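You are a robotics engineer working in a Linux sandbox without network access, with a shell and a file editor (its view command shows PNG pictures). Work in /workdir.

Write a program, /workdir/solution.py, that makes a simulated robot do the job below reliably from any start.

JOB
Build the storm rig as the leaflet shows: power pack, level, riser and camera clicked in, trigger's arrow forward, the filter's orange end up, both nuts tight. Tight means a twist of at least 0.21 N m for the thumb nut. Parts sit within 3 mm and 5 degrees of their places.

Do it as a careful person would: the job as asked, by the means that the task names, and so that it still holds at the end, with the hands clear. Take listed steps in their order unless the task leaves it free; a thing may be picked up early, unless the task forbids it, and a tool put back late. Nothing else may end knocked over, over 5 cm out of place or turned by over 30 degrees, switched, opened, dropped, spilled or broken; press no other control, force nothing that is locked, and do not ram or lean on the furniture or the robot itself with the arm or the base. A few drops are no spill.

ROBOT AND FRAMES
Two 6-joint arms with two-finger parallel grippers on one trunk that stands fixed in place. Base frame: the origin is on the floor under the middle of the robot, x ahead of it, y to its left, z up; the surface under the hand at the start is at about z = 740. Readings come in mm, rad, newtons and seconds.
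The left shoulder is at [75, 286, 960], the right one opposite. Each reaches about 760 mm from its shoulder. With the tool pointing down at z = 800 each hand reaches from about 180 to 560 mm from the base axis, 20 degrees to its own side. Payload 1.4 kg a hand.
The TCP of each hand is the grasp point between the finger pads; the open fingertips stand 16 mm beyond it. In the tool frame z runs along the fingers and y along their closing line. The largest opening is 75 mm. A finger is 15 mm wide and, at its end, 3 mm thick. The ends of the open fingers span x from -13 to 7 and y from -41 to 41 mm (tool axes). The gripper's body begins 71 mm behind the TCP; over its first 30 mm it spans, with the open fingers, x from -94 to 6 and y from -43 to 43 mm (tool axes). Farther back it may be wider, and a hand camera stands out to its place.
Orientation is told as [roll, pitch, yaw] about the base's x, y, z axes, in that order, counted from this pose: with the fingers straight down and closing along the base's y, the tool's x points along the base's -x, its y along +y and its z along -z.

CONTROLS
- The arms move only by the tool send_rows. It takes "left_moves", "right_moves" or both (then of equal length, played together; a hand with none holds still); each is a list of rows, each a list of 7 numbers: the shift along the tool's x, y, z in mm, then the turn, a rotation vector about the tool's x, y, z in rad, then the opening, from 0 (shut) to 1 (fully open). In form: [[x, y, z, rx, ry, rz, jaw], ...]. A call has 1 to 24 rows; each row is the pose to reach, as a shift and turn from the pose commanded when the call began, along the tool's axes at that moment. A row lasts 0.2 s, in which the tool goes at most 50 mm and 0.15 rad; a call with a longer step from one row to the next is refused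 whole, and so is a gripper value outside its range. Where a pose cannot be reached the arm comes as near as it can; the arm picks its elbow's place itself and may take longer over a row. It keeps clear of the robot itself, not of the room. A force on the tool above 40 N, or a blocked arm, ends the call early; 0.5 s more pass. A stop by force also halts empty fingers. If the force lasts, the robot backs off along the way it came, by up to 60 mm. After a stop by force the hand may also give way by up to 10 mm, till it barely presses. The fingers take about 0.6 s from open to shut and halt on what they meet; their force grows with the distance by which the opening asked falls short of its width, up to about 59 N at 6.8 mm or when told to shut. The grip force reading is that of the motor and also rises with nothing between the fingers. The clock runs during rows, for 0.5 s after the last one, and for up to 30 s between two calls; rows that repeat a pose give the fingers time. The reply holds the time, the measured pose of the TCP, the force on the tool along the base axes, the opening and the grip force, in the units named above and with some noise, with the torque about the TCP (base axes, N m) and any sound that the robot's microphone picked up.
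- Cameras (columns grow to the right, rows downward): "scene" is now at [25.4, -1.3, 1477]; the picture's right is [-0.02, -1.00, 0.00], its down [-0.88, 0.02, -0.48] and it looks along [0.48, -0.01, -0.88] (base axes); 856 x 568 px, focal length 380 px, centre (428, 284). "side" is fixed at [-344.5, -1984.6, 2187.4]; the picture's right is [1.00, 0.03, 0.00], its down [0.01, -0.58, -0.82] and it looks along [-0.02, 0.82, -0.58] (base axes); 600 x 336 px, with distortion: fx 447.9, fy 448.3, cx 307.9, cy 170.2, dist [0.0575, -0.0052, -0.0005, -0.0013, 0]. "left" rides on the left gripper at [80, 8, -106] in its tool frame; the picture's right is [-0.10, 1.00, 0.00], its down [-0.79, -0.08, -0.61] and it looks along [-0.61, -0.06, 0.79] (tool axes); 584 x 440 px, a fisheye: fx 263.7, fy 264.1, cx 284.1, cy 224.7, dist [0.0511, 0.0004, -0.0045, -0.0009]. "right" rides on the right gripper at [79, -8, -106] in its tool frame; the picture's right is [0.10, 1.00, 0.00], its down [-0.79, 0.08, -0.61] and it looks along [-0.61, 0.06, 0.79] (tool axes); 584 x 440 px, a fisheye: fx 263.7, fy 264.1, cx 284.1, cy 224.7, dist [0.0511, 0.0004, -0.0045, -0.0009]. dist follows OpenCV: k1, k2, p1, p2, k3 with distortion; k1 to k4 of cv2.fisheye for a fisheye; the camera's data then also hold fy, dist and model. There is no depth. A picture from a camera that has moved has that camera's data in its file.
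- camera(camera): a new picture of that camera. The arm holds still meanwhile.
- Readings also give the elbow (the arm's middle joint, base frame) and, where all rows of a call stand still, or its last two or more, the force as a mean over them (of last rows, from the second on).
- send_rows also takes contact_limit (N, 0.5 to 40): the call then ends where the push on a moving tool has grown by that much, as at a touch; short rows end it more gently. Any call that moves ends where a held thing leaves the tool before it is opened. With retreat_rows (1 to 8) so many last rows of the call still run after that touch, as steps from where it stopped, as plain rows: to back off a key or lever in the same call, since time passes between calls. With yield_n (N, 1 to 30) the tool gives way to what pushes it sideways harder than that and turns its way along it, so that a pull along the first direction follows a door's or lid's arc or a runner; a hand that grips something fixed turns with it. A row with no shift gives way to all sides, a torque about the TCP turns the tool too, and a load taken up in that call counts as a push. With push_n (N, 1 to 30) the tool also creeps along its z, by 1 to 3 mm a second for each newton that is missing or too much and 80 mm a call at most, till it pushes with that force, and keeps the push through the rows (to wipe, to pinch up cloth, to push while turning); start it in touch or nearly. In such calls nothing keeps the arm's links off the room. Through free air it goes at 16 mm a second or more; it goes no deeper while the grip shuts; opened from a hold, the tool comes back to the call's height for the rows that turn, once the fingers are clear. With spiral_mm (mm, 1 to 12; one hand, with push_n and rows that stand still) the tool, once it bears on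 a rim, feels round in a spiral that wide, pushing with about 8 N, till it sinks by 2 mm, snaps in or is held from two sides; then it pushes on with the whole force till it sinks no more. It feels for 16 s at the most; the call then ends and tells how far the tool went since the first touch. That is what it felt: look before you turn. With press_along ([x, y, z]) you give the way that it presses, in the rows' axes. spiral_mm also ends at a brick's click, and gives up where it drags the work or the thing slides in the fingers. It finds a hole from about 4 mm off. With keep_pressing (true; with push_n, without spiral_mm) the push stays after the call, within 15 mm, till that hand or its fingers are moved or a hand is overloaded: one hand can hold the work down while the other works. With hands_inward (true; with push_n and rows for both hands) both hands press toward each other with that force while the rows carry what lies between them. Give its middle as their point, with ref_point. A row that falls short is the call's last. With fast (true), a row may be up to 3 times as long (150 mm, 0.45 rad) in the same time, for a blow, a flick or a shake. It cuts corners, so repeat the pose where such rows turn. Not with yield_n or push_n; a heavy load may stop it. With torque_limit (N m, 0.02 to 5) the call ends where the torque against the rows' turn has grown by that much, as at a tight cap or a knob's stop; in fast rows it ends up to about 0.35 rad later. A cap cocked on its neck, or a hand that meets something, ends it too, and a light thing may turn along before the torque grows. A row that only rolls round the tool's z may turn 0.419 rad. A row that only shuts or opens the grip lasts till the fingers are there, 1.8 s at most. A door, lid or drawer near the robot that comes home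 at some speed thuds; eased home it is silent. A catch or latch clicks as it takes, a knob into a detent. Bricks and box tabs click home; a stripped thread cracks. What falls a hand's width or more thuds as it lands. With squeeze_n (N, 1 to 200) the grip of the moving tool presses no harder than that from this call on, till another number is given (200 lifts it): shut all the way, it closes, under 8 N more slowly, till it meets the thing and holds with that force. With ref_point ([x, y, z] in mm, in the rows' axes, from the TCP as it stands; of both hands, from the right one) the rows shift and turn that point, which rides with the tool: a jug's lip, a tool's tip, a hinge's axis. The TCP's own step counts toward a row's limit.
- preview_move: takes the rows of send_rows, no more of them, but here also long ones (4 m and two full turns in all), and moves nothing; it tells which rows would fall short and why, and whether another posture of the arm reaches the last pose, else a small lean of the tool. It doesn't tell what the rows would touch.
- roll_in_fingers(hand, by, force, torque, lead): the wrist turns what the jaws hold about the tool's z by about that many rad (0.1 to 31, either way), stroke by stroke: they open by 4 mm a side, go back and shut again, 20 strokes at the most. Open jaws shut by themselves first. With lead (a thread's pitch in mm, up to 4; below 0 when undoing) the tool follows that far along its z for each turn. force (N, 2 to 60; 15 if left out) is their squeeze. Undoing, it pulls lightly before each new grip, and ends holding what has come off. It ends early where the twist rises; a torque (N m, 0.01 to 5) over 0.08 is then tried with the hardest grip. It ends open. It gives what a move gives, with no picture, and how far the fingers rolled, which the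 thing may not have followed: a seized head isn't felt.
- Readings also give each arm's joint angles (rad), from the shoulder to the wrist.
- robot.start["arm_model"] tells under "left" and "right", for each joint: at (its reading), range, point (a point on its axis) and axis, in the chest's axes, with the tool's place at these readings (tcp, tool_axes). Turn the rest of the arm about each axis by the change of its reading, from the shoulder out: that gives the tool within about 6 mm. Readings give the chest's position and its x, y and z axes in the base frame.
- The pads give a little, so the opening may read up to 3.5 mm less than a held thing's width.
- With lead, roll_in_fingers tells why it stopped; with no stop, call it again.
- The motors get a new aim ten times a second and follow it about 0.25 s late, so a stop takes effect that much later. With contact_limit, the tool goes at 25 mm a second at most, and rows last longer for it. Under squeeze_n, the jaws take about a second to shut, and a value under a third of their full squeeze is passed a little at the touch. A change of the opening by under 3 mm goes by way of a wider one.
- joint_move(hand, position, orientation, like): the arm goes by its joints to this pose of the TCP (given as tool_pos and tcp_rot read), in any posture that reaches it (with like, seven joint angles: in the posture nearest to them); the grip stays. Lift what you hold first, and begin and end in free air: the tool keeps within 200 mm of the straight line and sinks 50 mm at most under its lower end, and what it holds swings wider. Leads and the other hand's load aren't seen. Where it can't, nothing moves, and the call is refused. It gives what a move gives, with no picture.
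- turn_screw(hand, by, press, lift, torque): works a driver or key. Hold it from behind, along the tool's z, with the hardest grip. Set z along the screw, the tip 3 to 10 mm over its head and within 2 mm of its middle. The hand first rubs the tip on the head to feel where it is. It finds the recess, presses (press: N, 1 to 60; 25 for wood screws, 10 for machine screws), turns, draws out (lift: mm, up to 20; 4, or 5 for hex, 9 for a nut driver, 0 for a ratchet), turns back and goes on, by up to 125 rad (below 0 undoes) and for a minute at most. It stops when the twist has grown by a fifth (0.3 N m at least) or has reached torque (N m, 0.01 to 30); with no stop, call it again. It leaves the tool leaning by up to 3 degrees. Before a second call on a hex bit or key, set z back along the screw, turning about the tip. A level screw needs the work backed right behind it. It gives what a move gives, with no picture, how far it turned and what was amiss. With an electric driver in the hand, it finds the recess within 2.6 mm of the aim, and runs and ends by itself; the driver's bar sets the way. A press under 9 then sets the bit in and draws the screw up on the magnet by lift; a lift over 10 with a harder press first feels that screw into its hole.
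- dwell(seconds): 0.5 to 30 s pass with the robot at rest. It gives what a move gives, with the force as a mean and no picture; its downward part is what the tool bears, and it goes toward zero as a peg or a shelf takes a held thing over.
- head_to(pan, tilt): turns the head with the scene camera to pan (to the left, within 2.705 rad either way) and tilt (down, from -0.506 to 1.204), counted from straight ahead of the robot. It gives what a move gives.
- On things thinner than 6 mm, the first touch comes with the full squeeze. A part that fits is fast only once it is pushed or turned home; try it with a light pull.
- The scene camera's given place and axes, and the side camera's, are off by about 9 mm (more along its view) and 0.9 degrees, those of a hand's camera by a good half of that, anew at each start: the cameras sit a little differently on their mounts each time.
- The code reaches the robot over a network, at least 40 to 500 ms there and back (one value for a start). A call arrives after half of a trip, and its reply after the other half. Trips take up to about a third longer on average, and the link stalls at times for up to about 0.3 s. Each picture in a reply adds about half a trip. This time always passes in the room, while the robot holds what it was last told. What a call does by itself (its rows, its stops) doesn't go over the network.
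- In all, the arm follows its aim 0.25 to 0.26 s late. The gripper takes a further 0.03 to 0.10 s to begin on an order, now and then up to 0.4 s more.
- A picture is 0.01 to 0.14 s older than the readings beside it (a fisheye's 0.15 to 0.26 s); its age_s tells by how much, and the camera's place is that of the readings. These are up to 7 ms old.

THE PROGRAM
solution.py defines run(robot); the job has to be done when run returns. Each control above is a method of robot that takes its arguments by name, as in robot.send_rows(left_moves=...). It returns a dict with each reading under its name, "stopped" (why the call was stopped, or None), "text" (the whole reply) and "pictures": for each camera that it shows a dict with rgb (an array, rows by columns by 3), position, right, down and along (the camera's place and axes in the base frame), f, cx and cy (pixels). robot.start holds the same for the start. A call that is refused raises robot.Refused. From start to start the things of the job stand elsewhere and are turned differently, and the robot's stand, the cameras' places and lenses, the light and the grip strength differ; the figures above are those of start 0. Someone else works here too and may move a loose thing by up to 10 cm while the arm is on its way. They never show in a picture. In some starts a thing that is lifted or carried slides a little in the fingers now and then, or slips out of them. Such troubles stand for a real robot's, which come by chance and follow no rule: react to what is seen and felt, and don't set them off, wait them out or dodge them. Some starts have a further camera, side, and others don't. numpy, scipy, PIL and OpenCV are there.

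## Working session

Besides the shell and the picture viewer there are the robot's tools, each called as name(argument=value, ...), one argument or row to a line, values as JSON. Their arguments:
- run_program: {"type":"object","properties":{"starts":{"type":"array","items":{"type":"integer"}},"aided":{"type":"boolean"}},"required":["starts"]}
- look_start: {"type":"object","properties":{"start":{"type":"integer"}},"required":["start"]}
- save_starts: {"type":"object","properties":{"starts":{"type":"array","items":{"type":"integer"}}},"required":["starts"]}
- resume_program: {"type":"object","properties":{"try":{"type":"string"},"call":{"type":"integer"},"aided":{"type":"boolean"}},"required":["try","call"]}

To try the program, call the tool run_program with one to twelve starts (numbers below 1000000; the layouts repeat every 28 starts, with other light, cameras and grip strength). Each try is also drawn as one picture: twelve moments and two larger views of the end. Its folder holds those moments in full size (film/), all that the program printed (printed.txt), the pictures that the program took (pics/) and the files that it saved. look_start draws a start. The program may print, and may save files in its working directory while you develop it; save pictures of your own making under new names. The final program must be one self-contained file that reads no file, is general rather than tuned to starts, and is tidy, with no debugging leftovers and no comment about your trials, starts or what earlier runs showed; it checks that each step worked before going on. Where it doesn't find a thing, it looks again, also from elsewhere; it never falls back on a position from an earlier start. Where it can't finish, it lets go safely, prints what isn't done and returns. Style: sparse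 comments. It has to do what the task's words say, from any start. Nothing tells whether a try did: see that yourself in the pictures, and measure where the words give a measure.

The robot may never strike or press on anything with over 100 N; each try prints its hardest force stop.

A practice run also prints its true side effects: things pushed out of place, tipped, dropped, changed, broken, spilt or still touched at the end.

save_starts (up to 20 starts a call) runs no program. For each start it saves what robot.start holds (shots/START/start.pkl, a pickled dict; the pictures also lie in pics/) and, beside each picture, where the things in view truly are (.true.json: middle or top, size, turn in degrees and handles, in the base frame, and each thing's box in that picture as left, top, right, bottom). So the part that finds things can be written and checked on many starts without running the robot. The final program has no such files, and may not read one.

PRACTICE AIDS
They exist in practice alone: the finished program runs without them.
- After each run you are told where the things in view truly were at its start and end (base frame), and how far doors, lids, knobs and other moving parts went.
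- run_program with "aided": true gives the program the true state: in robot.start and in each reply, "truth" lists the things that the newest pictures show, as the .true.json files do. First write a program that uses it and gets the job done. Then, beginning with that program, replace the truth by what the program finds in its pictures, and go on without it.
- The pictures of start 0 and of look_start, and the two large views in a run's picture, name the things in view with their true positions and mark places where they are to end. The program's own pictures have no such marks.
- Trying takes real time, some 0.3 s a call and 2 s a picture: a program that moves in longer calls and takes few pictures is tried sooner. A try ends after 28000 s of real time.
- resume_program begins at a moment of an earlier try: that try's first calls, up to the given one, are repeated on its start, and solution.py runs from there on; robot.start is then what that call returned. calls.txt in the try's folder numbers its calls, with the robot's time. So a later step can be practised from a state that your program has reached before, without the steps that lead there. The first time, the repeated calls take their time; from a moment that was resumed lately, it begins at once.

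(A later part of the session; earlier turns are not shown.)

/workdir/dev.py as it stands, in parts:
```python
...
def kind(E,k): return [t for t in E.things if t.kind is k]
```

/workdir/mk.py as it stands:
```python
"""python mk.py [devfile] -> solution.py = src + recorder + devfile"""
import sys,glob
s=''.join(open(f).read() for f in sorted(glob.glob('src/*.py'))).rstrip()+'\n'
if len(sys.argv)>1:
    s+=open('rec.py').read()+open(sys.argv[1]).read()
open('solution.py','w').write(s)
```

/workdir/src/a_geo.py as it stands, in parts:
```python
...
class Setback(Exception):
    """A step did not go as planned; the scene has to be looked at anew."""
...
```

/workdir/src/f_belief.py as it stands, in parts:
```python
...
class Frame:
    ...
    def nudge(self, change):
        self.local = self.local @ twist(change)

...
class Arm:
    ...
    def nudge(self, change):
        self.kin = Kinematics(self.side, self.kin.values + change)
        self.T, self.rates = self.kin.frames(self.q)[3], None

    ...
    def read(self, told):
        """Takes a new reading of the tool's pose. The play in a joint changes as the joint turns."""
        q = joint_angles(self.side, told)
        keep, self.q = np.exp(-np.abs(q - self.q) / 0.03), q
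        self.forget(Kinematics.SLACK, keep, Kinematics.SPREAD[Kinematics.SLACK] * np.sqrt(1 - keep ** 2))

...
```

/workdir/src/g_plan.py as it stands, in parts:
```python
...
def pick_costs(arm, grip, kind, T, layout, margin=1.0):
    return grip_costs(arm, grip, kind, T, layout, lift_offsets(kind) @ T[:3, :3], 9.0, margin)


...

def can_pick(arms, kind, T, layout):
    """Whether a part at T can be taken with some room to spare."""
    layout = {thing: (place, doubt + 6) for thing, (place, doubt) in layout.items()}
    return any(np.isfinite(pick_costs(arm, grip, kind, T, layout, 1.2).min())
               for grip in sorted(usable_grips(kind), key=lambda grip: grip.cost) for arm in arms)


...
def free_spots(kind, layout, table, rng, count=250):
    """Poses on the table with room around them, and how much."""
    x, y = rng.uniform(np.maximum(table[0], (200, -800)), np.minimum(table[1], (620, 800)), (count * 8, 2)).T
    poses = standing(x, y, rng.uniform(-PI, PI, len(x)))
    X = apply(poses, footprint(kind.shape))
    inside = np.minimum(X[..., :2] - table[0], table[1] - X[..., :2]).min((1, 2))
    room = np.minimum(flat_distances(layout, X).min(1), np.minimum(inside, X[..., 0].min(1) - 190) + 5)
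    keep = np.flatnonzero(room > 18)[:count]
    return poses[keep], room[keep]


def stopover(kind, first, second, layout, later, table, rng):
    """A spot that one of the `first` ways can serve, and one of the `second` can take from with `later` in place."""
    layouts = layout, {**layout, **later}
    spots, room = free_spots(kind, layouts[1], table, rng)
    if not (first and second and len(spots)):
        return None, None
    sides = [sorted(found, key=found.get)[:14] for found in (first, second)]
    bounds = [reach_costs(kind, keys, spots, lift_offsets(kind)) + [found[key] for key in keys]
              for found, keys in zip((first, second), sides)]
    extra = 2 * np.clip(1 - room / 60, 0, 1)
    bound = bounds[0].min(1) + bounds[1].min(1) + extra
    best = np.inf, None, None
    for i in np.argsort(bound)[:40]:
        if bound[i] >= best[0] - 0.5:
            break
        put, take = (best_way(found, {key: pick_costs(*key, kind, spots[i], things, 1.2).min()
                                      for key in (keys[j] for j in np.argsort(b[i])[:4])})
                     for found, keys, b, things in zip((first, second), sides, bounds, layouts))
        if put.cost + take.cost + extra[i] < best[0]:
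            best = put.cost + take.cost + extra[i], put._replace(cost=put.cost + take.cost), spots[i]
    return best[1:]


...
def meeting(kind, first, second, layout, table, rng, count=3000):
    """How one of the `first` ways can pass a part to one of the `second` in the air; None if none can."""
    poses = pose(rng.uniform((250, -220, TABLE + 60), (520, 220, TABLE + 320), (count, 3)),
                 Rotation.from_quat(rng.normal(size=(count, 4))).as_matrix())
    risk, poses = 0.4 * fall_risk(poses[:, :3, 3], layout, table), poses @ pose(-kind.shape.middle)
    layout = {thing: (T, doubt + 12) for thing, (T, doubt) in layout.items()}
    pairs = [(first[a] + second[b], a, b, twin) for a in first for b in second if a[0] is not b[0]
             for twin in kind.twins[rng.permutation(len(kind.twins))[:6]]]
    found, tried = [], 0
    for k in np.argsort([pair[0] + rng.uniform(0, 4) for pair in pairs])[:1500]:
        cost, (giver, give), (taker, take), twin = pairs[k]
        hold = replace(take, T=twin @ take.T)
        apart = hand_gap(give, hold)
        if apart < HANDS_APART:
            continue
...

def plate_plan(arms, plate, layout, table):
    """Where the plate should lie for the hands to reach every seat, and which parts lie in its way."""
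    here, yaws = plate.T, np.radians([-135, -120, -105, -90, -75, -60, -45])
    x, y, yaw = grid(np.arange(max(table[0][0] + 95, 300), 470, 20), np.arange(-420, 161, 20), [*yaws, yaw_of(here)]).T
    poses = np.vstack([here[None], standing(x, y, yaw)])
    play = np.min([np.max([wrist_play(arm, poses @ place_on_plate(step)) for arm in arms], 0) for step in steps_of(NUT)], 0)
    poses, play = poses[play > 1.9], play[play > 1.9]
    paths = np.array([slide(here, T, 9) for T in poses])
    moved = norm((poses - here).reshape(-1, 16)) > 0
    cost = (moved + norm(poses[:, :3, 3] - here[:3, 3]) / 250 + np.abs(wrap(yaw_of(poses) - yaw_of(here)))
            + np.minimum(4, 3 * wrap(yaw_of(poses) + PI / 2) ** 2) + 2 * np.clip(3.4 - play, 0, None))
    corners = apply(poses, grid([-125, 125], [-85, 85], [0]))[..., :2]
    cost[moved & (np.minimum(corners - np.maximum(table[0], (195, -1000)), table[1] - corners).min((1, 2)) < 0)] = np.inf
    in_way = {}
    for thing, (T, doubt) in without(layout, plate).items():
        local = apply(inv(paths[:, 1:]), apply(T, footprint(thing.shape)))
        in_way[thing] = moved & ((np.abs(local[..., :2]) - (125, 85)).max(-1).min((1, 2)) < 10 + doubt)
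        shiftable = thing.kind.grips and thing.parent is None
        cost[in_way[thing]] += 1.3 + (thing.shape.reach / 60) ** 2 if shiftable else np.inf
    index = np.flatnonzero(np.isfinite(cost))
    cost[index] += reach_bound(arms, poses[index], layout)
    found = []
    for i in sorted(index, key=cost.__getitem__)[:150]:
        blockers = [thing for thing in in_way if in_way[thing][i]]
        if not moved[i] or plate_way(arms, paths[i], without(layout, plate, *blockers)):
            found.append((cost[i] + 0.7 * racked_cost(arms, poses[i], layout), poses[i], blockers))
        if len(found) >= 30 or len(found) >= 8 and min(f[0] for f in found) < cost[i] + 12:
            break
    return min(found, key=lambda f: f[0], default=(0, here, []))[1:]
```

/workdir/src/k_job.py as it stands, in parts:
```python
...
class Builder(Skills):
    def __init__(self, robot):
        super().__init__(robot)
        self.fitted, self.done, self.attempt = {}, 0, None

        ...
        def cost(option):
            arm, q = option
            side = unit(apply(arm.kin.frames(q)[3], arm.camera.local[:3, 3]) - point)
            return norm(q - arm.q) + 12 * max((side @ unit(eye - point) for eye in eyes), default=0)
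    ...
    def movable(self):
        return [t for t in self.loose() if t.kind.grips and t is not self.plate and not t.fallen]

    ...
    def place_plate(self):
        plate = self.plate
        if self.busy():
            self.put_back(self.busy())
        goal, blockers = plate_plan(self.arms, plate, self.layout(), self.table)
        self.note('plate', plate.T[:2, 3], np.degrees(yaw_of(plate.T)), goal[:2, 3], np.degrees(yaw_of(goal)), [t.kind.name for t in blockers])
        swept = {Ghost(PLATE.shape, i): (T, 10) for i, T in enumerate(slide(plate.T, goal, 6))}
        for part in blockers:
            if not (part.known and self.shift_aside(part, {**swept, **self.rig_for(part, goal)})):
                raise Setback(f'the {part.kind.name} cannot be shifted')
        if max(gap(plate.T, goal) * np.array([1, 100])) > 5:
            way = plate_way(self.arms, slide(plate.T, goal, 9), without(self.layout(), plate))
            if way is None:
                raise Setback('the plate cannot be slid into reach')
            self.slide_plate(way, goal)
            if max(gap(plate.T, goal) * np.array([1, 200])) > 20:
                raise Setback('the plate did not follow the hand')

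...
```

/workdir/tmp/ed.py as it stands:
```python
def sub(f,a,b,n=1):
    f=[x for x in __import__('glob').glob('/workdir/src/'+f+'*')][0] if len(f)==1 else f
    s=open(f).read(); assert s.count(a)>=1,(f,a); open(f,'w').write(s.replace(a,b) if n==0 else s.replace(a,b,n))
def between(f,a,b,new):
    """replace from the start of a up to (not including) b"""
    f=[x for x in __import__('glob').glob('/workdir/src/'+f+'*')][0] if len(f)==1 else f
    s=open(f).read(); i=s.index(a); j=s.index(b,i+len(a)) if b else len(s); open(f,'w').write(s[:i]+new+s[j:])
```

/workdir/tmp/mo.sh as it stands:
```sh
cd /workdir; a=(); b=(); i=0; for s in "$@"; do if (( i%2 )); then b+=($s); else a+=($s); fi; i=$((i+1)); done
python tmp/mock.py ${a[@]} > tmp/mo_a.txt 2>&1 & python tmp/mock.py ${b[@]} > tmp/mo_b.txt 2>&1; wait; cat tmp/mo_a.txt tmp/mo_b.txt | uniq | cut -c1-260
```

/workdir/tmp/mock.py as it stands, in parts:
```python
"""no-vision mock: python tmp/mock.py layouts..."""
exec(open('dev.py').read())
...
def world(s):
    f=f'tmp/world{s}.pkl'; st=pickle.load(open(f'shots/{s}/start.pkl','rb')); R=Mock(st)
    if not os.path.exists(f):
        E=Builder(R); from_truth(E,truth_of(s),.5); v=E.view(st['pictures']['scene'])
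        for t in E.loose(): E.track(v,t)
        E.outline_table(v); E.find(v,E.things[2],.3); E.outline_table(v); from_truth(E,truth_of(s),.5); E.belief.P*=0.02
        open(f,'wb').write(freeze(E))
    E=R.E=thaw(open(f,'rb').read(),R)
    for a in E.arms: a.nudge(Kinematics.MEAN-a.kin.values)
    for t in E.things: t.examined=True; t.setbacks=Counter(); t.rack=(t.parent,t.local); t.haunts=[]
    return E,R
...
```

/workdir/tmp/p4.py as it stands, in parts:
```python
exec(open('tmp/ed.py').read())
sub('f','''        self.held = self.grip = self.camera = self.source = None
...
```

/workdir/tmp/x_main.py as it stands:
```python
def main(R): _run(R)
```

```bash
cd /workdir && cat > tmp/e1.py <<'EOF'
exec(open('tmp/ed.py').read())
sub('g','''def can_pick(arms, kind, T, layout):
    """Whether a part at T can be taken with some room to spare."""
    layout = {thing: (place, doubt + 6) for thing, (place, doubt) in layout.items()}
    return any(np.isfinite(pick_costs(arm, grip, kind, T, layout, 1.2).min())''','''def padded(layout, extra):
    return {thing: (T, doubt + extra) for thing, (T, doubt) in layout.items()}


def can_pick(arms, kind, T, layout):
    """Whether a part at T can be taken with some room to spare."""
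    return any(np.isfinite(pick_costs(arm, grip, kind, T, padded(layout, 7)).min())''')
sub('g','''    layouts = layout, {**layout, **later}
    spots, room = free_spots(kind, layouts[1], table, rng)''','''    layouts = padded(layout, 2), padded({**layout, **later}, 2)
    spots, room = free_spots(kind, layouts[1], table, rng)''')
sub('g','pick_costs(*key, kind, spots[i], things, 1.2)','pick_costs(*key, kind, spots[i], things)')
sub('g','''    layout = {thing: (T, doubt + 12) for thing, (T, doubt) in layout.items()}
''','''    layout = padded(layout, 12)
''')
sub('g','(count * 8, 2)','(int(count * (8 + kind.shape.reach / 5)), 2)')
sub('g','keep = np.flatnonzero(room > 18)[:count]','keep = np.flatnonzero(room > 15)[:count]')
sub('g','''def plate_plan(arms, plate, layout, table):
    """Where the plate should lie for the hands to reach every seat, and which parts lie in its way."""''','''def plate_plan(arms, plate, layout, table, shiftable):
    """Where the plate should lie for the hands to reach every seat, and which parts lie in its way."""''')
sub('g','''        shiftable = thing.kind.grips and thing.parent is None
        cost[in_way[thing]] += 1.3 + (thing.shape.reach / 60) ** 2 if shiftable else np.inf''','''        cost[in_way[thing]] += 1.3 + (thing.shape.reach / 60) ** 2 if thing in shiftable else np.inf''')
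sub('k','self.fitted, self.done, self.attempt = {}, 0, None','self.fitted, self.done, self.attempt, self.stuck = {}, 0, None, set()')
sub('k','plate_plan(self.arms, plate, self.layout(), self.table)','plate_plan(self.arms, plate, self.layout(), self.table, set(self.movable()) - self.stuck)')
sub('k','''                raise Setback(f'the {part.kind.name} cannot be shifted')''','''                self.stuck |= {part} if part.known else set()
                raise Setback(f'the {part.kind.name} cannot be shifted')''')
sub('tmp/mock.py',"    for a in E.arms: a.nudge(K","    E.stuck=set()\n    for a in E.arms: a.nudge(K")
EOF
python tmp/e1.py; pkill -f tmp/mock.py; cat tmp/mo_a.txt | uniq | cut -c1-250 | head -12 | tail -n +4; bash tmp/mo.sh 1 7 19 22 3 16
```

```text
6  (518,-23,-115)->(363,80,-105)~nut ~nut lev:r0 pac:r44 wei:l38 wei:l50[13]> wei:r0 ris:r10 cam:r10> cam:r10 tri:r12 hol:r20> hol:r20 fil:r20 fil:r20 pos:l20 pos:l30 roo:l20 nut:r0 <4.2> nut:l0 <4.2> | 272c 2465r 124p 33s
8  (355,-50,-90)->(355,-50,-90) ~nut lev:r12 pac:r21[12]> pac:r0 wei:l0 wei:l30 ris:r10> ris:r0 cam:r0> cam:r0 tri:r10 hol:r0 fil:r10 fil:r10 pos:l30 pos:l20 roo:l20 nut:l0 <4.2> nut:l0> nut:r0 <4.2> | 267c 2430r 125p 41s
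10  (450,-172,-90)->(343,-160,-90)~nut~nut ~nut ~nut lev:r0 pac:r12 wei:r30 wei:r38 ris:r0 cam:r0 tri:r38 hol:r30 fil:r10 fil:r20 pos:l50 pos:l30 roo:r20 nut:r0 <4.3> nut:l0> nut:r0 <4.2> | 259c 2287r 120p 32s
12  (417,-122,-85)->(380,-140,-85) ~nut ~nut lev:r0 pac:r38[10]> pac:r12 wei:l30 wei:r38 ris:r0 cam:r0 tri:r44> tri:r10 hol:r10 fil:r0 fil:r10 pos:l50 pos:l20 roo:r30 nut:r0 <4.2> nut:l0> nut:r0 <4.2> | 287c 2552r 128p 49s
14  (456,-131,-93)->(383,-20,-93) lev:r0 pac:r38 wei:l44 DRAGweig wei:l44 ris:r0 cam:r10 tri:r0> tri:r20 hol:r10> hol:r10 fil:r10 fil:r20 pos:l30 pos:l30 roo:l30 nut:r0 <4.2> nut:l44[8]> nut:l0 <4.2> | 268c 2366r 123p 39s
16  (359,-117,-90)->(320,-60,-75) ~nutX lev:r0 ~nutX pac:r30 ~nutX wei:l0 ~nutX wei:l20 ~nutX ris:r0 ~nutX cam:r0 ~nutX tri:r10> tri:r10 ~nutX hol:r12 ~nutX fil:r10 ~nut fil:r10 pos:l30 pos:l10 roo:l20 nut:r0 <4.2> nut:r0 <4.2> | 240c 2158r 116p 55s
18  (401,-171,-67)->(320,-120,-75) lev:r0 pac:r38 wei:l30 wei:r30 ris:r0 cam:r0 tri:r0 hol:r0 fil:r0 fil:r10 pos:l38 pos:l20 roo:l20 nut:r0 <4.3> nut:l0 <4.2> | 223c 2038r 108p 26s
20  (405,0,-90)->(405,0,-90) ~nut ~nut lev:r0 pac:r30 wei:l20 wei:l44 ris:r0 cam:r10 tri:r38> tri:r20 hol:r10 fil:r20 fil:r20 pos:l30 pos:l20 roo:l30 nut:l0 <4.2> nut:l0> nut:r0 <4.2> | 264c 2431r 121p 40s
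22  (427,-275,-97)->(400,-200,-97) ~nut lev:r30 pac:r0 wei:r30 wei:l44> wei:r0 ris:r20 cam:r0 tri:r10 hol:r38 fil:r10 fil:r20 pos:r44 pos:l30 roo:r20 nut:l0> nut:r0 <4.2> 
1  (353,-58,-91)->(320,-80,-75) lev:l20 pac:r10 wei:l0 wei:l30 ris:r0 cam:r0 tri:r38> tri:r10 hol:r12 fil:r0 fil:r10 pos:l30 pos:l10 roo:l0> roo:l20 nut:r0 <4.2> nut:r12[8]> nut:r0 <4.2> | 250c 2214r 120p 42s
19  (324,-294,93)->(300,-180,93) lev:r0 pac:r0[8]> pac:r0 wei:r10 wei:r44 ris:r0 cam:r0 tri:r20 hol:r30 fil:r10 fil:r20 pos:l20 pos:r30 roo:r10 nut:r12[7]> nut:r0 <4.3> nut:r30[8]> nut:r0 <4.2> | 256c 2216r 120p 28s
3  (440,-218,-84)->(383,0,-75)~roof ~roof lev:r0 pac:r20[9]> pac:r10 wei:l20 DRAGweig wei:l50[10]> wei:r0 ris:r0 cam:r10 tri:r32[11]> tri:r20 hol:r10 fil:r10 fil:r20 pos:l30 pos:l30 roo:l20 nut:r0 <4.2> nut:r38[9]> nut:l0 <4.2> | 289c 2591r 131p 47s
7  (456,-106,-90)->(391,-20,-90)~roof ~roof lev:r0 pac:r44 wei:l0 wei:l38 ris:r0> ris:r0 cam:r44 tri:r30 hol:r10 fil:r10 fil:r30 pos:l30 pos:l30 roo:l30 nut:r30[8]> nut:l0 <4.2> nut:r0 <4.2> | 258c 2337r 120p 41s
22  (427,-275,-97)->(400,-200,-97) ~nut lev:r30 pac:r0 wei:r30 wei:l30> wei:r0 ris:r20 cam:r0 tri:r10 hol:r38 fil:r10 fil:r20 pos:r44 pos:l30 roo:r20 nut:l0> nut:r0 <4.2> nut:r20[8]> nut:r0 <4.2> | 271c 2421r 124p 34s
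16  (359,-117,-90)->(320,-60,-75) ~nut lev:r0 pac:r30 wei:l0 wei:l20 ris:r0 cam:r0 tri:r10> tri:r10 hol:r12 fil:r10 fil:r10 pos:l30 pos:l10 roo:l20 nut:r0 <4.2> nut:l0 <4.2> | 245c 2211r 116p 33s
```

```bash
cd /workdir && python tmp/lint.py; python mk.py tmp/x_main.py
```

```text
arity passed.add((a, b))
unused: ['EY', 'EX', 'measure']
long lines: 12 164
```

run_program(
  starts=[0,1,4,5,6,7,8,9,10,12,14,19],
  aided=true,
)

```text
start 0: the program ran to its end; ended at 1174 s after 555 calls; force stops 0; side effects: none; picture: runs/029_start0/film.png
truly, at the start (base frame, mm): ground plate middle [381.0, -42.0, 760.0], turned -95.0 degrees; lightning trigger middle [240.0, -184.0, 755.0], turned 68.0 degrees; filter holder middle [346.0, -419.0, 781.0], turned -78.0 degrees; square dark filter middle [414.0, -430.0, 782.0], turned -90.0 degrees; tall graduated filter middle [455.0, -430.0, 795.0], turned -90.0 degrees; round weight middle [693.0, 200.0, 748.0], turned -71.0 degrees; round weight middle [562.0, -13.0, 748.0], turned 179.0 degrees; roof post middle [505.0, 370.0, 847.0], turned -90.0 degrees; roof post middle [505.0, 300.0, 847.0], turned -90.0 degrees; rain roof middle [352.0, 261.0, 752.0], turned -88.0 degrees; camera riser middle [569.0, -380.0, 766.0], turned 99.0 degrees; power pack middle [575.0, -196.0, 760.0], turned -81.0 degrees; bubble level middle [235.0, -101.0, 750.0], turned -37.0 degrees; silver camera middle [446.0, -267.0, 788.0], turned 100.0 degrees; thumb nut middle [501.0, 212.0, 747.0], turned 5.0 degrees; thumb nut middle [238.0, 5.0, 747.0], turned -110.0 degrees
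truly, at the end (base frame, mm): ground plate middle [423.0, -55.0, 760.0], turned -88.0 degrees; lightning trigger middle [430.0, -55.0, 901.0], turned -89.0 degrees; filter holder middle [339.0, -58.0, 838.0], turned -88.0 degrees; square dark filter middle [341.0, -57.0, 838.0], turned 91.0 degrees; tall graduated filter middle [331.0, -58.0, 850.0], turned 91.0 degrees; round weight middle [478.0, -146.0, 757.0], turned -133.0 degrees; round weight middle [473.0, 38.0, 757.0], turned -150.0 degrees; roof post middle [406.0, -153.0, 851.0], turned -178.0 degrees; roof post middle [400.0, 41.0, 851.0], turned -88.0 degrees; rain roof middle [404.0, -57.0, 947.0], turned -88.0 degrees; camera riser middle [415.0, -58.0, 775.0], turned -88.0 degrees; power pack middle [481.0, -54.0, 769.0], turned -88.0 degrees; bubble level middle [362.0, -145.0, 759.0], turned 114.0 degrees; silver camera middle [397.0, -56.0, 843.0], turned -88.0 degrees; thumb nut middle [501.0, 212.0, 747.0], turned 5.0 degrees; thumb nut middle [302.0, -562.0, 747.0], turned 96.0 degrees
cpu 183 calls 555 ["('PRINT', 'Not done: thumb nut, thumb nut.')"]

start 1: the program ran to its end; ended at 1807 s after 727 calls; force stops 0; side effects: none; picture: runs/029_start1/film.png
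truly, at the start (base frame, mm): ground plate middle [353.0, -58.0, 760.0], turned -91.0 degrees; lightning trigger middle [566.0, -385.0, 755.0], turned 86.0 degrees; filter holder middle [254.0, -511.0, 781.0], turned -28.0 degrees; square dark filter middle [364.0, -480.0, 782.0], turned -90.0 degrees; tall graduated filter middle [405.0, -480.0, 795.0], turned -90.0 degrees; round weight middle [325.0, 385.0, 748.0], turned -135.0 degrees; round weight middle [584.0, 238.0, 748.0], turned -103.0 degrees; roof post middle [455.0, 320.0, 847.0], turned -90.0 degrees; roof post middle [455.0, 250.0, 847.0], turned -90.0 degrees; rain roof middle [295.0, 212.0, 752.0], turned 158.0 degrees; camera riser middle [219.0, -316.0, 766.0], turned 125.0 degrees; power pack middle [489.0, -217.0, 760.0], turned -119.0 degrees; bubble level middle [494.0, -5.0, 750.0], turned -119.0 degrees; silver camera middle [360.0, -301.0, 788.0], turned -91.0 degrees; thumb nut middle [200.0, 56.0, 747.0], turned -87.0 degrees; thumb nut middle [294.0, -447.0, 747.0], turned -77.0 degrees
truly, at the end (base frame, mm): ground plate middle [352.0, -58.0, 760.0], turned -86.0 degrees; lightning trigger middle [360.0, -57.0, 901.0], turned -87.0 degrees; filter holder middle [269.0, -64.0, 838.0], turned -86.0 degrees; square dark filter middle [270.0, -63.0, 838.0], turned 94.0 degrees; tall graduated filter middle [261.0, -64.0, 850.0], turned 94.0 degrees; round weight middle [398.0, 38.0, 757.0], turned -166.0 degrees; round weight middle [411.0, -146.0, 757.0], turned 141.0 degrees; roof post middle [326.0, 38.0, 851.0], turned -178.0 degrees; roof post middle [339.0, -155.0, 851.0], turned -178.0 degrees; rain roof middle [333.0, -59.0, 947.0], turned 94.0 degrees; camera riser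 middle [344.0, -60.0, 775.0], turned -86.0 degrees; power pack middle [410.0, -54.0, 769.0], turned -86.0 degrees; bubble level middle [294.0, -150.0, 759.0], turned -160.0 degrees; silver camera middle [326.0, -59.0, 843.0], turned -86.0 degrees; thumb nut middle [326.0, 38.0, 945.0], turned -88.0 degrees; thumb nut middle [339.0, -155.0, 945.0], turned 176.0 degrees
cpu 242 calls 727 ["('PRINT', 'The storm rig is built.')"]

start 4: the program ran to its end; ended at 1134 s after 476 calls; force stops 1, the hardest at 40 N; side effects: none; picture: runs/029_start4/film.png
truly, at the start (base frame, mm): ground plate middle [421.0, -38.0, 760.0], turned -91.0 degrees; lightning trigger middle [536.0, -469.0, 755.0], turned -86.0 degrees; filter holder middle [293.0, -495.0, 781.0], turned 84.0 degrees; square dark filter middle [414.0, -430.0, 782.0], turned -90.0 degrees; tall graduated filter middle [455.0, -430.0, 795.0], turned -90.0 degrees; round weight middle [642.0, 254.0, 748.0], turned 2.0 degrees; round weight middle [598.0, 72.0, 748.0], turned 15.0 degrees; roof post middle [505.0, 370.0, 847.0], turned -90.0 degrees; roof post middle [505.0, 300.0, 847.0], turned -90.0 degrees; rain roof middle [345.0, 228.0, 752.0], turned -162.0 degrees; camera riser middle [365.0, -282.0, 766.0], turned 7.0 degrees; power pack middle [594.0, -152.0, 760.0], turned -178.0 degrees; bubble level middle [265.0, -35.0, 750.0], turned 102.0 degrees; silver camera middle [495.0, -298.0, 788.0], turned -71.0 degrees; thumb nut middle [259.0, 22.0, 747.0], turned -121.0 degrees; thumb nut middle [585.0, -39.0, 747.0], turned -63.0 degrees
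truly, at the end (base frame, mm): ground plate middle [348.0, -26.0, 760.0], turned -74.0 degrees; lightning trigger middle [356.0, -24.0, 901.0], turned -73.0 degrees; filter holder middle [268.0, -50.0, 838.0], turned -74.0 degrees; square dark filter middle [269.0, -49.0, 838.0], turned 106.0 degrees; tall graduated filter middle [261.0, -52.0, 850.0], turned 106.0 degrees; round weight middle [425.0, -100.0, 757.0], turned -36.0 degrees; round weight middle [373.0, 76.0, 757.0], turned 8.0 degrees; roof post middle [302.0, 61.0, 851.0], turned -164.0 degrees; roof post middle [357.0, -125.0, 851.0], turned -163.0 degrees; rain roof middle [278.0, 185.0, 752.0], turned -161.0 degrees; camera riser middle [341.0, -30.0, 775.0], turned -74.0 degrees; power pack middle [404.0, -10.0, 769.0], turned -74.0 degrees; bubble level middle [312.0, -129.0, 760.0], turned -46.0 degrees; silver camera middle [323.0, -33.0, 843.0], turned -74.0 degrees; thumb nut middle [397.0, 439.0, 747.0], turned -48.0 degrees; thumb nut middle [585.0, -39.0, 747.0], turned -63.0 degrees
cpu 255 calls 476 ["('PRINT', 'Not done: rain roof, thumb nut, thumb nut.')"]

start 5: the program ran to its end; ended at 1703 s after 803 calls; force stops 2, the hardest at 42 N; side effects: none; picture: runs/029_start5/film.png
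truly, at the start (base frame, mm): ground plate middle [454.0, -249.0, 760.0], turned -95.0 degrees; lightning trigger middle [308.0, -651.0, 755.0], turned -29.0 degrees; filter holder middle [272.0, -530.0, 781.0], turned 121.0 degrees; square dark filter middle [414.0, -630.0, 782.0], turned -90.0 degrees; tall graduated filter middle [455.0, -630.0, 795.0], turned -90.0 degrees; round weight middle [608.0, 113.0, 748.0], turned -40.0 degrees; round weight middle [624.0, -55.0, 748.0], turned -34.0 degrees; roof post middle [505.0, 170.0, 847.0], turned -90.0 degrees; roof post middle [505.0, 100.0, 847.0], turned -90.0 degrees; rain roof middle [353.0, 130.0, 752.0], turned 62.0 degrees; camera riser middle [378.0, -461.0, 766.0], turned -130.0 degrees; power pack middle [277.0, -224.0, 760.0], turned 174.0 degrees; bubble level middle [247.0, -675.0, 750.0], turned -88.0 degrees; silver camera middle [516.0, -485.0, 788.0], turned 61.0 degrees; thumb nut middle [249.0, -162.0, 747.0], turned -153.0 degrees; thumb nut middle [302.0, -348.0, 747.0], turned 137.0 degrees
truly, at the end (base frame, mm): ground plate middle [439.0, -229.0, 760.0], turned -95.0 degrees; lightning trigger middle [447.0, -230.0, 901.0], turned -92.0 degrees; filter holder middle [356.0, -220.0, 838.0], turned -96.0 degrees; square dark filter middle [357.0, -220.0, 838.0], turned 84.0 degrees; tall graduated filter middle [348.0, -219.0, 850.0], turned 84.0 degrees; round weight middle [482.0, -326.0, 757.0], turned 74.0 degrees; round weight middle [500.0, -143.0, 757.0], turned -79.0 degrees; roof post middle [429.0, -131.0, 851.0], turned -97.0 degrees; roof post middle [410.0, -324.0, 851.0], turned -97.0 degrees; rain roof middle [420.0, -227.0, 947.0], turned 85.0 degrees; camera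 riser middle [431.0, -231.0, 775.0], turned -95.0 degrees; power pack middle [497.0, -235.0, 769.0], turned -95.0 degrees; bubble level middle [367.0, -311.0, 759.0], turned 57.0 degrees; silver camera middle [414.0, -227.0, 843.0], turned -96.0 degrees; thumb nut middle [411.0, -324.0, 945.0], turned -34.0 degrees; thumb nut middle [429.0, -131.0, 945.0], turned 108.0 degrees
cpu 139 calls 803 ["('PRINT', 'The storm rig is built.')"]

start 6: the program ran to its end; ended at 1710 s after 735 calls; force stops 0; side effects: none; picture: runs/029_start6/film.png
truly, at the start (base frame, mm): ground plate middle [518.0, -23.0, 760.0], turned -115.0 degrees; lightning trigger middle [330.0, -255.0, 755.0], turned 34.0 degrees; filter holder middle [552.0, -481.0, 781.0], turned 0.0 degrees; square dark filter middle [464.0, -380.0, 782.0], turned -90.0 degrees; tall graduated filter middle [505.0, -380.0, 795.0], turned -90.0 degrees; round weight middle [669.0, 264.0, 748.0], turned 43.0 degrees; round weight middle [674.0, 426.0, 748.0], turned 68.0 degrees; roof post middle [555.0, 420.0, 847.0], turned -90.0 degrees; roof post middle [555.0, 350.0, 847.0], turned -90.0 degrees; rain roof middle [413.0, 362.0, 752.0], turned -72.0 degrees; camera riser middle [324.0, -351.0, 766.0], turned -84.0 degrees; power pack middle [593.0, -345.0, 760.0], turned 106.0 degrees; bubble level middle [332.0, -119.0, 750.0], turned 54.0 degrees; silver camera middle [460.0, -259.0, 788.0], turned 9.0 degrees; thumb nut middle [324.0, -174.0, 747.0], turned -109.0 degrees; thumb nut middle [350.0, -11.0, 747.0], turned 38.0 degrees
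truly, at the end (base frame, mm): ground plate middle [361.0, 84.0, 760.0], turned -105.0 degrees; lightning trigger middle [368.0, 83.0, 901.0], turned -106.0 degrees; filter holder middle [280.0, 106.0, 838.0], turned -105.0 degrees; square dark filter middle [281.0, 106.0, 838.0], turned 75.0 degrees; tall graduated filter middle [273.0, 109.0, 850.0], turned 75.0 degrees; round weight middle [435.0, 159.0, 757.0], turned 84.0 degrees; round weight middle [387.0, -19.0, 757.0], turned 116.0 degrees; roof post middle [367.0, 183.0, 851.0], turned -107.0 degrees; roof post middle [316.0, -4.0, 851.0], turned -107.0 degrees; rain roof middle [343.0, 90.0, 947.0], turned -105.0 degrees; camera riser middle [353.0, 84.0, 775.0], turned -105.0 degrees; power pack middle [417.0, 69.0, 769.0], turned -105.0 degrees; bubble level middle [276.0, 16.0, 759.0], turned -21.0 degrees; silver camera middle [336.0, 91.0, 843.0], turned -105.0 degrees; thumb nut middle [367.0, 183.0, 945.0], turned -102.0 degrees; thumb nut middle [316.0, -4.0, 945.0], turned -173.0 degrees
cpu 149 calls 735 ["('PRINT', 'The storm rig is built.')"]

start 7: the program ran to its end; ended at 1537 s after 698 calls; force stops 0; side effects: none; picture: runs/029_start7/film.png
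truly, at the start (base frame, mm): ground plate middle [456.0, -106.0, 760.0], turned -90.0 degrees; lightning trigger middle [423.0, -471.0, 755.0], turned 146.0 degrees; filter holder middle [352.0, -522.0, 781.0], turned 89.0 degrees; square dark filter middle [514.0, -480.0, 782.0], turned -90.0 degrees; tall graduated filter middle [555.0, -480.0, 795.0], turned -90.0 degrees; round weight middle [619.0, 13.0, 748.0], turned -158.0 degrees; round weight middle [521.0, 352.0, 748.0], turned -175.0 degrees; roof post middle [605.0, 320.0, 847.0], turned -90.0 degrees; roof post middle [605.0, 250.0, 847.0], turned -90.0 degrees; rain roof middle [441.0, 174.0, 752.0], turned 103.0 degrees; camera riser middle [418.0, -309.0, 766.0], turned -50.0 degrees; power pack middle [668.0, -203.0, 760.0], turned 51.0 degrees; bubble level middle [504.0, -283.0, 750.0], turned 36.0 degrees; silver camera middle [645.0, -434.0, 788.0], turned 105.0 degrees; thumb nut middle [625.0, -123.0, 747.0], turned 12.0 degrees; thumb nut middle [313.0, -213.0, 747.0], turned 112.0 degrees
truly, at the end (base frame, mm): ground plate middle [410.0, -138.0, 760.0], turned -73.0 degrees; lightning trigger middle [418.0, -136.0, 901.0], turned -73.0 degrees; filter holder middle [330.0, -163.0, 838.0], turned -73.0 degrees; square dark filter middle [331.0, -163.0, 838.0], turned 107.0 degrees; tall graduated filter middle [322.0, -165.0, 850.0], turned 107.0 degrees; round weight middle [487.0, -211.0, 757.0], turned 84.0 degrees; round weight middle [434.0, -35.0, 757.0], turned -73.0 degrees; roof post middle [363.0, -51.0, 851.0], turned -165.0 degrees; roof post middle [419.0, -237.0, 851.0], turned -165.0 degrees; rain roof middle [390.0, -145.0, 947.0], turned 107.0 degrees; camera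 riser middle [403.0, -142.0, 775.0], turned -74.0 degrees; power pack middle [466.0, -122.0, 769.0], turned 107.0 degrees; bubble level middle [374.0, -241.0, 759.0], turned -61.0 degrees; silver camera middle [385.0, -146.0, 843.0], turned -73.0 degrees; thumb nut middle [363.0, -51.0, 945.0], turned -121.0 degrees; thumb nut middle [419.0, -237.0, 945.0], turned -21.0 degrees
cpu 132 calls 698 ["('PRINT', 'The storm rig is built.')"]

start 8: the program ran to its end; ended at 1612 s after 710 calls; force stops 0; side effects: none; picture: runs/029_start8/film.png
truly, at the start (base frame, mm): ground plate middle [355.0, -50.0, 760.0], turned -90.0 degrees; lightning trigger middle [503.0, -526.0, 755.0], turned -151.0 degrees; filter holder middle [301.0, -458.0, 781.0], turned -92.0 degrees; square dark filter middle [364.0, -430.0, 782.0], turned -90.0 degrees; tall graduated filter middle [405.0, -430.0, 795.0], turned -90.0 degrees; round weight middle [546.0, 243.0, 748.0], turned -28.0 degrees; round weight middle [360.0, 150.0, 748.0], turned 81.0 degrees; roof post middle [455.0, 370.0, 847.0], turned -90.0 degrees; roof post middle [455.0, 300.0, 847.0], turned -90.0 degrees; rain roof middle [279.0, 349.0, 752.0], turned -87.0 degrees; camera riser middle [258.0, -271.0, 766.0], turned -44.0 degrees; power pack middle [518.0, -301.0, 760.0], turned 100.0 degrees; bubble level middle [195.0, -58.0, 750.0], turned 150.0 degrees; silver camera middle [400.0, -279.0, 788.0], turned 26.0 degrees; thumb nut middle [217.0, 51.0, 747.0], turned 173.0 degrees; thumb nut middle [481.0, 42.0, 747.0], turned 0.0 degrees
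truly, at the end (base frame, mm): ground plate middle [355.0, -50.0, 760.0], turned -90.0 degrees; lightning trigger middle [363.0, -50.0, 901.0], turned -90.0 degrees; filter holder middle [271.0, -49.0, 838.0], turned -90.0 degrees; square dark filter middle [272.0, -50.0, 838.0], turned 90.0 degrees; tall graduated filter middle [263.0, -49.0, 850.0], turned 89.0 degrees; round weight middle [407.0, -142.0, 757.0], turned -104.0 degrees; round weight middle [407.0, 42.0, 757.0], turned 27.0 degrees; roof post middle [335.0, 47.0, 851.0], turned -92.0 degrees; roof post middle [335.0, -147.0, 851.0], turned 178.0 degrees; rain roof middle [336.0, -49.0, 947.0], turned 90.0 degrees; camera riser middle [347.0, -52.0, 775.0], turned -90.0 degrees; power pack middle [413.0, -50.0, 769.0], turned -90.0 degrees; bubble level middle [291.0, -138.0, 759.0], turned -95.0 degrees; silver camera middle [329.0, -50.0, 843.0], turned -90.0 degrees; thumb nut middle [335.0, -147.0, 945.0], turned -170.0 degrees; thumb nut middle [335.0, 47.0, 945.0], turned 110.0 degrees
cpu 168 calls 710 ["('PRINT', 'The storm rig is built.')"]

start 9: the program ran to its end; ended at 1430 s after 631 calls; force stops 0; side effects: none; picture: runs/029_start9/film.png
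truly, at the start (base frame, mm): ground plate middle [394.0, -48.0, 760.0], turned -87.0 degrees; lightning trigger middle [290.0, -456.0, 755.0], turned 101.0 degrees; filter holder middle [395.0, -249.0, 781.0], turned -62.0 degrees; square dark filter middle [414.0, -430.0, 782.0], turned -90.0 degrees; tall graduated filter middle [455.0, -430.0, 795.0], turned -90.0 degrees; round weight middle [550.0, 181.0, 748.0], turned -66.0 degrees; round weight middle [576.0, 73.0, 748.0], turned 86.0 degrees; roof post middle [505.0, 370.0, 847.0], turned -90.0 degrees; roof post middle [505.0, 300.0, 847.0], turned -90.0 degrees; rain roof middle [344.0, 285.0, 752.0], turned -71.0 degrees; camera riser middle [305.0, -271.0, 766.0], turned -102.0 degrees; power pack middle [563.0, -9.0, 760.0], turned 36.0 degrees; bubble level middle [244.0, -90.0, 750.0], turned 90.0 degrees; silver camera middle [510.0, -285.0, 788.0], turned 103.0 degrees; thumb nut middle [585.0, -89.0, 747.0], turned 78.0 degrees; thumb nut middle [235.0, -14.0, 747.0], turned 97.0 degrees
truly, at the end (base frame, mm): ground plate middle [373.0, -24.0, 760.0], turned -87.0 degrees; lightning trigger middle [381.0, -24.0, 901.0], turned -87.0 degrees; filter holder middle [290.0, -28.0, 838.0], turned -88.0 degrees; square dark filter middle [291.0, -28.0, 838.0], turned 92.0 degrees; tall graduated filter middle [282.0, -28.0, 850.0], turned 92.0 degrees; round weight middle [421.0, 70.0, 757.0], turned -129.0 degrees; round weight middle [430.0, -114.0, 757.0], turned 117.0 degrees; roof post middle [358.0, -122.0, 851.0], turned -177.0 degrees; roof post middle [349.0, 72.0, 851.0], turned -90.0 degrees; rain roof middle [353.0, -24.0, 947.0], turned -88.0 degrees; camera riser middle [365.0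, -27.0, 775.0], turned -87.0 degrees; power pack middle [431.0, -22.0, 769.0], turned 93.0 degrees; bubble level middle [313.0, -115.0, 759.0], turned 113.0 degrees; silver camera middle [347.0, -25.0, 843.0], turned -88.0 degrees; thumb nut middle [349.0, 72.0, 945.0], turned -97.0 degrees; thumb nut middle [401.0, 188.0, 747.0], turned 29.0 degrees
cpu 238 calls 631 ["('PRINT', 'Not done: thumb nut.')"]

start 10: the program ran to its end; ended at 2102 s after 886 calls; force stops 1, the hardest at 45 N; side effects: none; picture: runs/029_start10/film.png
truly, at the start (base frame, mm): ground plate middle [450.0, -172.0, 760.0], turned -90.0 degrees; lightning trigger middle [637.0, -494.0, 755.0], turned -112.0 degrees; filter holder middle [591.0, -399.0, 781.0], turned -132.0 degrees; square dark filter middle [464.0, -530.0, 782.0], turned -90.0 degrees; tall graduated filter middle [505.0, -530.0, 795.0], turned -90.0 degrees; round weight middle [614.0, -18.0, 748.0], turned -15.0 degrees; round weight middle [626.0, -125.0, 748.0], turned 110.0 degrees; roof post middle [555.0, 270.0, 847.0], turned -90.0 degrees; roof post middle [555.0, 200.0, 847.0], turned -90.0 degrees; rain roof middle [416.0, 103.0, 752.0], turned -88.0 degrees; camera riser middle [318.0, -539.0, 766.0], turned 9.0 degrees; power pack middle [599.0, -221.0, 760.0], turned -104.0 degrees; bubble level middle [258.0, -9.0, 750.0], turned 87.0 degrees; silver camera middle [372.0, -394.0, 788.0], turned 128.0 degrees; thumb nut middle [310.0, -212.0, 747.0], turned -13.0 degrees; thumb nut middle [282.0, -145.0, 747.0], turned -145.0 degrees
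truly, at the end (base frame, mm): ground plate middle [348.0, -177.0, 760.0], turned -90.0 degrees; lightning trigger middle [355.0, -177.0, 901.0], turned -94.0 degrees; filter holder middle [264.0, -177.0, 838.0], turned -90.0 degrees; square dark filter middle [415.0, -535.0, 744.0], turned -83.0 degrees; tall graduated filter middle [505.0, -530.0, 795.0], turned -90.0 degrees; round weight middle [399.0, -270.0, 757.0], turned -40.0 degrees; round weight middle [400.0, -85.0, 757.0], turned 128.0 degrees; roof post middle [555.0, 270.0, 847.0], turned -90.0 degrees; roof post middle [555.0, 200.0, 847.0], turned -90.0 degrees; rain roof middle [416.0, 103.0, 752.0], turned -88.0 degrees; camera riser middle [340.0, -179.0, 775.0], turned -90.0 degrees; power pack middle [406.0, -177.0, 769.0], turned 90.0 degrees; bubble level middle [284.0, -266.0, 759.0], turned -176.0 degrees; silver camera middle [322.0, -177.0, 843.0], turned -90.0 degrees; thumb nut middle [381.0, -670.0, 747.0], turned 47.0 degrees; thumb nut middle [366.0, 337.0, 747.0], turned -125.0 degrees
cpu 268 calls 886 ["('PRINT', 'Not done: square dark filter, tall graduated filter, roof post, roof post, rain roof, thumb nut, thumb nut.')"]

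start 12: the program ran to its end; ended at 1199 s after 452 calls; force stops 0; side effects: none; picture: runs/029_start12/film.png
truly, at the start (base frame, mm): ground plate middle [417.0, -122.0, 760.0], turned -85.0 degrees; lightning trigger middle [625.0, -403.0, 755.0], turned 44.0 degrees; filter holder middle [264.0, -500.0, 781.0], turned 108.0 degrees; square dark filter middle [414.0, -530.0, 782.0], turned -90.0 degrees; tall graduated filter middle [455.0, -530.0, 795.0], turned -90.0 degrees; round weight middle [579.0, 44.0, 748.0], turned -25.0 degrees; round weight middle [628.0, 241.0, 748.0], turned -12.0 degrees; roof post middle [505.0, 270.0, 847.0], turned -90.0 degrees; roof post middle [505.0, 200.0, 847.0], turned -90.0 degrees; rain roof middle [338.0, 182.0, 752.0], turned -111.0 degrees; camera riser middle [308.0, -364.0, 766.0], turned 115.0 degrees; power pack middle [605.0, -158.0, 760.0], turned 100.0 degrees; bubble level middle [228.0, -302.0, 750.0], turned 53.0 degrees; silver camera middle [460.0, -356.0, 788.0], turned 129.0 degrees; thumb nut middle [243.0, -57.0, 747.0], turned -138.0 degrees; thumb nut middle [255.0, -181.0, 747.0], turned -135.0 degrees
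truly, at the end (base frame, mm): ground plate middle [310.0, -96.0, 760.0], turned -89.0 degrees; lightning trigger middle [625.0, -403.0, 755.0], turned 44.0 degrees; filter holder middle [466.0, 2.0, 781.0], turned -92.0 degrees; square dark filter middle [414.0, -530.0, 782.0], turned -90.0 degrees; tall graduated filter middle [455.0, -530.0, 795.0], turned -90.0 degrees; round weight middle [579.0, 44.0, 748.0], turned -25.0 degrees; round weight middle [628.0, 241.0, 748.0], turned -12.0 degrees; roof post middle [505.0, 270.0, 847.0], turned -90.0 degrees; roof post middle [505.0, 200.0, 847.0], turned -90.0 degrees; rain roof middle [338.0, 182.0, 752.0], turned -111.0 degrees; camera riser middle [490.0, -133.0, 766.0], turned -84.0 degrees; power pack middle [605.0, -158.0, 760.0], turned 100.0 degrees; bubble level middle [267.0, -287.0, 752.0], turned 26.0 degrees; silver camera middle [460.0, -356.0, 788.0], turned 129.0 degrees; thumb nut middle [289.0, -675.0, 747.0], turned 57.0 degrees; thumb nut middle [280.0, -574.0, 747.0], turned 51.0 degrees
cpu 381 calls 452 ["('PRINT', 'Not done: bubble level, power pack, round weight, round weight, camera riser, silver camera, lightning trigger, filter holder, square dark filter, tall graduated filter, roof post, roof pos"]

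start 14: the program ran to its end; ended at 1905 s after 776 calls; force stops 0; side effects: none; picture: runs/029_start14/film.png
truly, at the start (base frame, mm): ground plate middle [456.0, -131.0, 760.0], turned -93.0 degrees; lightning trigger middle [302.0, -371.0, 755.0], turned 46.0 degrees; filter holder middle [423.0, -609.0, 781.0], turned -17.0 degrees; square dark filter middle [464.0, -530.0, 782.0], turned -90.0 degrees; tall graduated filter middle [505.0, -530.0, 795.0], turned -90.0 degrees; round weight middle [672.0, 289.0, 748.0], turned 141.0 degrees; round weight middle [727.0, 177.0, 748.0], turned -172.0 degrees; roof post middle [555.0, 270.0, 847.0], turned -90.0 degrees; roof post middle [555.0, 200.0, 847.0], turned -90.0 degrees; rain roof middle [388.0, 281.0, 752.0], turned 10.0 degrees; camera riser middle [363.0, -502.0, 766.0], turned -120.0 degrees; power pack middle [618.0, -87.0, 760.0], turned 63.0 degrees; bubble level middle [288.0, -250.0, 750.0], turned -106.0 degrees; silver camera middle [452.0, -387.0, 788.0], turned 177.0 degrees; thumb nut middle [404.0, 134.0, 747.0], turned -25.0 degrees; thumb nut middle [287.0, -193.0, 747.0], turned -179.0 degrees
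truly, at the end (base frame, mm): ground plate middle [377.0, -20.0, 760.0], turned -89.0 degrees; lightning trigger middle [384.0, -19.0, 901.0], turned -89.0 degrees; filter holder middle [293.0, -21.0, 838.0], turned -89.0 degrees; square dark filter middle [294.0, -22.0, 838.0], turned 91.0 degrees; tall graduated filter middle [285.0, -21.0, 850.0], turned 91.0 degrees; round weight middle [427.0, 73.0, 757.0], turned -136.0 degrees; round weight middle [431.0, -110.0, 757.0], turned -148.0 degrees; roof post middle [354.0, 77.0, 851.0], turned 180.0 degrees; roof post middle [359.0, -117.0, 851.0], turned 180.0 degrees; rain roof middle [356.0, -20.0, 947.0], turned -89.0 degrees; camera riser middle [369.0, -22.0, 775.0], turned -89.0 degrees; power pack middle [435.0, -18.0, 769.0], turned 91.0 degrees; bubble level middle [315.0, -109.0, 759.0], turned -79.0 degrees; silver camera middle [351.0, -20.0, 843.0], turned -89.0 degrees; thumb nut middle [354.0, 77.0, 945.0], turned 7.0 degrees; thumb nut middle [359.0, -117.0, 945.0], turned 118.0 degrees
cpu 150 calls 776 ["('PRINT', 'The storm rig is built.')"]

start 19: the program ran to its end; ended at 1237 s after 582 calls; force stops 0; side effects: none; picture: runs/029_start19/film.png
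truly, at the start (base frame, mm): ground plate middle [324.0, -294.0, 760.0], turned 93.0 degrees; lightning trigger middle [210.0, -803.0, 755.0], turned -42.0 degrees; filter holder middle [478.0, -659.0, 781.0], turned -32.0 degrees; square dark filter middle [364.0, -680.0, 782.0], turned -90.0 degrees; tall graduated filter middle [405.0, -680.0, 795.0], turned -90.0 degrees; round weight middle [492.0, -43.0, 748.0], turned -68.0 degrees; round weight middle [666.0, -89.0, 748.0], turned -91.0 degrees; roof post middle [455.0, 120.0, 847.0], turned -90.0 degrees; roof post middle [455.0, 50.0, 847.0], turned -90.0 degrees; rain roof middle [302.0, 97.0, 752.0], turned -76.0 degrees; camera riser middle [267.0, -507.0, 766.0], turned -107.0 degrees; power pack middle [555.0, -480.0, 760.0], turned -128.0 degrees; bubble level middle [496.0, -277.0, 750.0], turned -76.0 degrees; silver camera middle [398.0, -528.0, 788.0], turned -14.0 degrees; thumb nut middle [197.0, -393.0, 747.0], turned -2.0 degrees; thumb nut middle [564.0, -298.0, 747.0], turned -44.0 degrees
truly, at the end (base frame, mm): ground plate middle [304.0, -184.0, 760.0], turned 93.0 degrees; lightning trigger middle [296.0, -185.0, 901.0], turned 94.0 degrees; filter holder middle [387.0, -181.0, 838.0], turned 93.0 degrees; square dark filter middle [386.0, -180.0, 838.0], turned 93.0 degrees; tall graduated filter middle [395.0, -180.0, 850.0], turned 93.0 degrees; round weight middle [256.0, -279.0, 757.0], turned -19.0 degrees; round weight middle [247.0, -94.0, 757.0], turned 10.0 degrees; roof post middle [319.0, -86.0, 851.0], turned -177.0 degrees; roof post middle [328.0, -280.0, 851.0], turned -89.0 degrees; rain roof middle [325.0, -183.0, 947.0], turned -87.0 degrees; camera riser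 middle [311.0, -182.0, 775.0], turned 93.0 degrees; power pack middle [246.0, -187.0, 769.0], turned 92.0 degrees; bubble level middle [363.0, -93.0, 759.0], turned -129.0 degrees; silver camera middle [330.0, -183.0, 843.0], turned 93.0 degrees; thumb nut middle [197.0, -393.0, 747.0], turned -2.0 degrees; thumb nut middle [328.0, -280.0, 945.0], turned -174.0 degrees
cpu 167 calls 582 ["('PRINT', 'Not done: thumb nut.')"]
```

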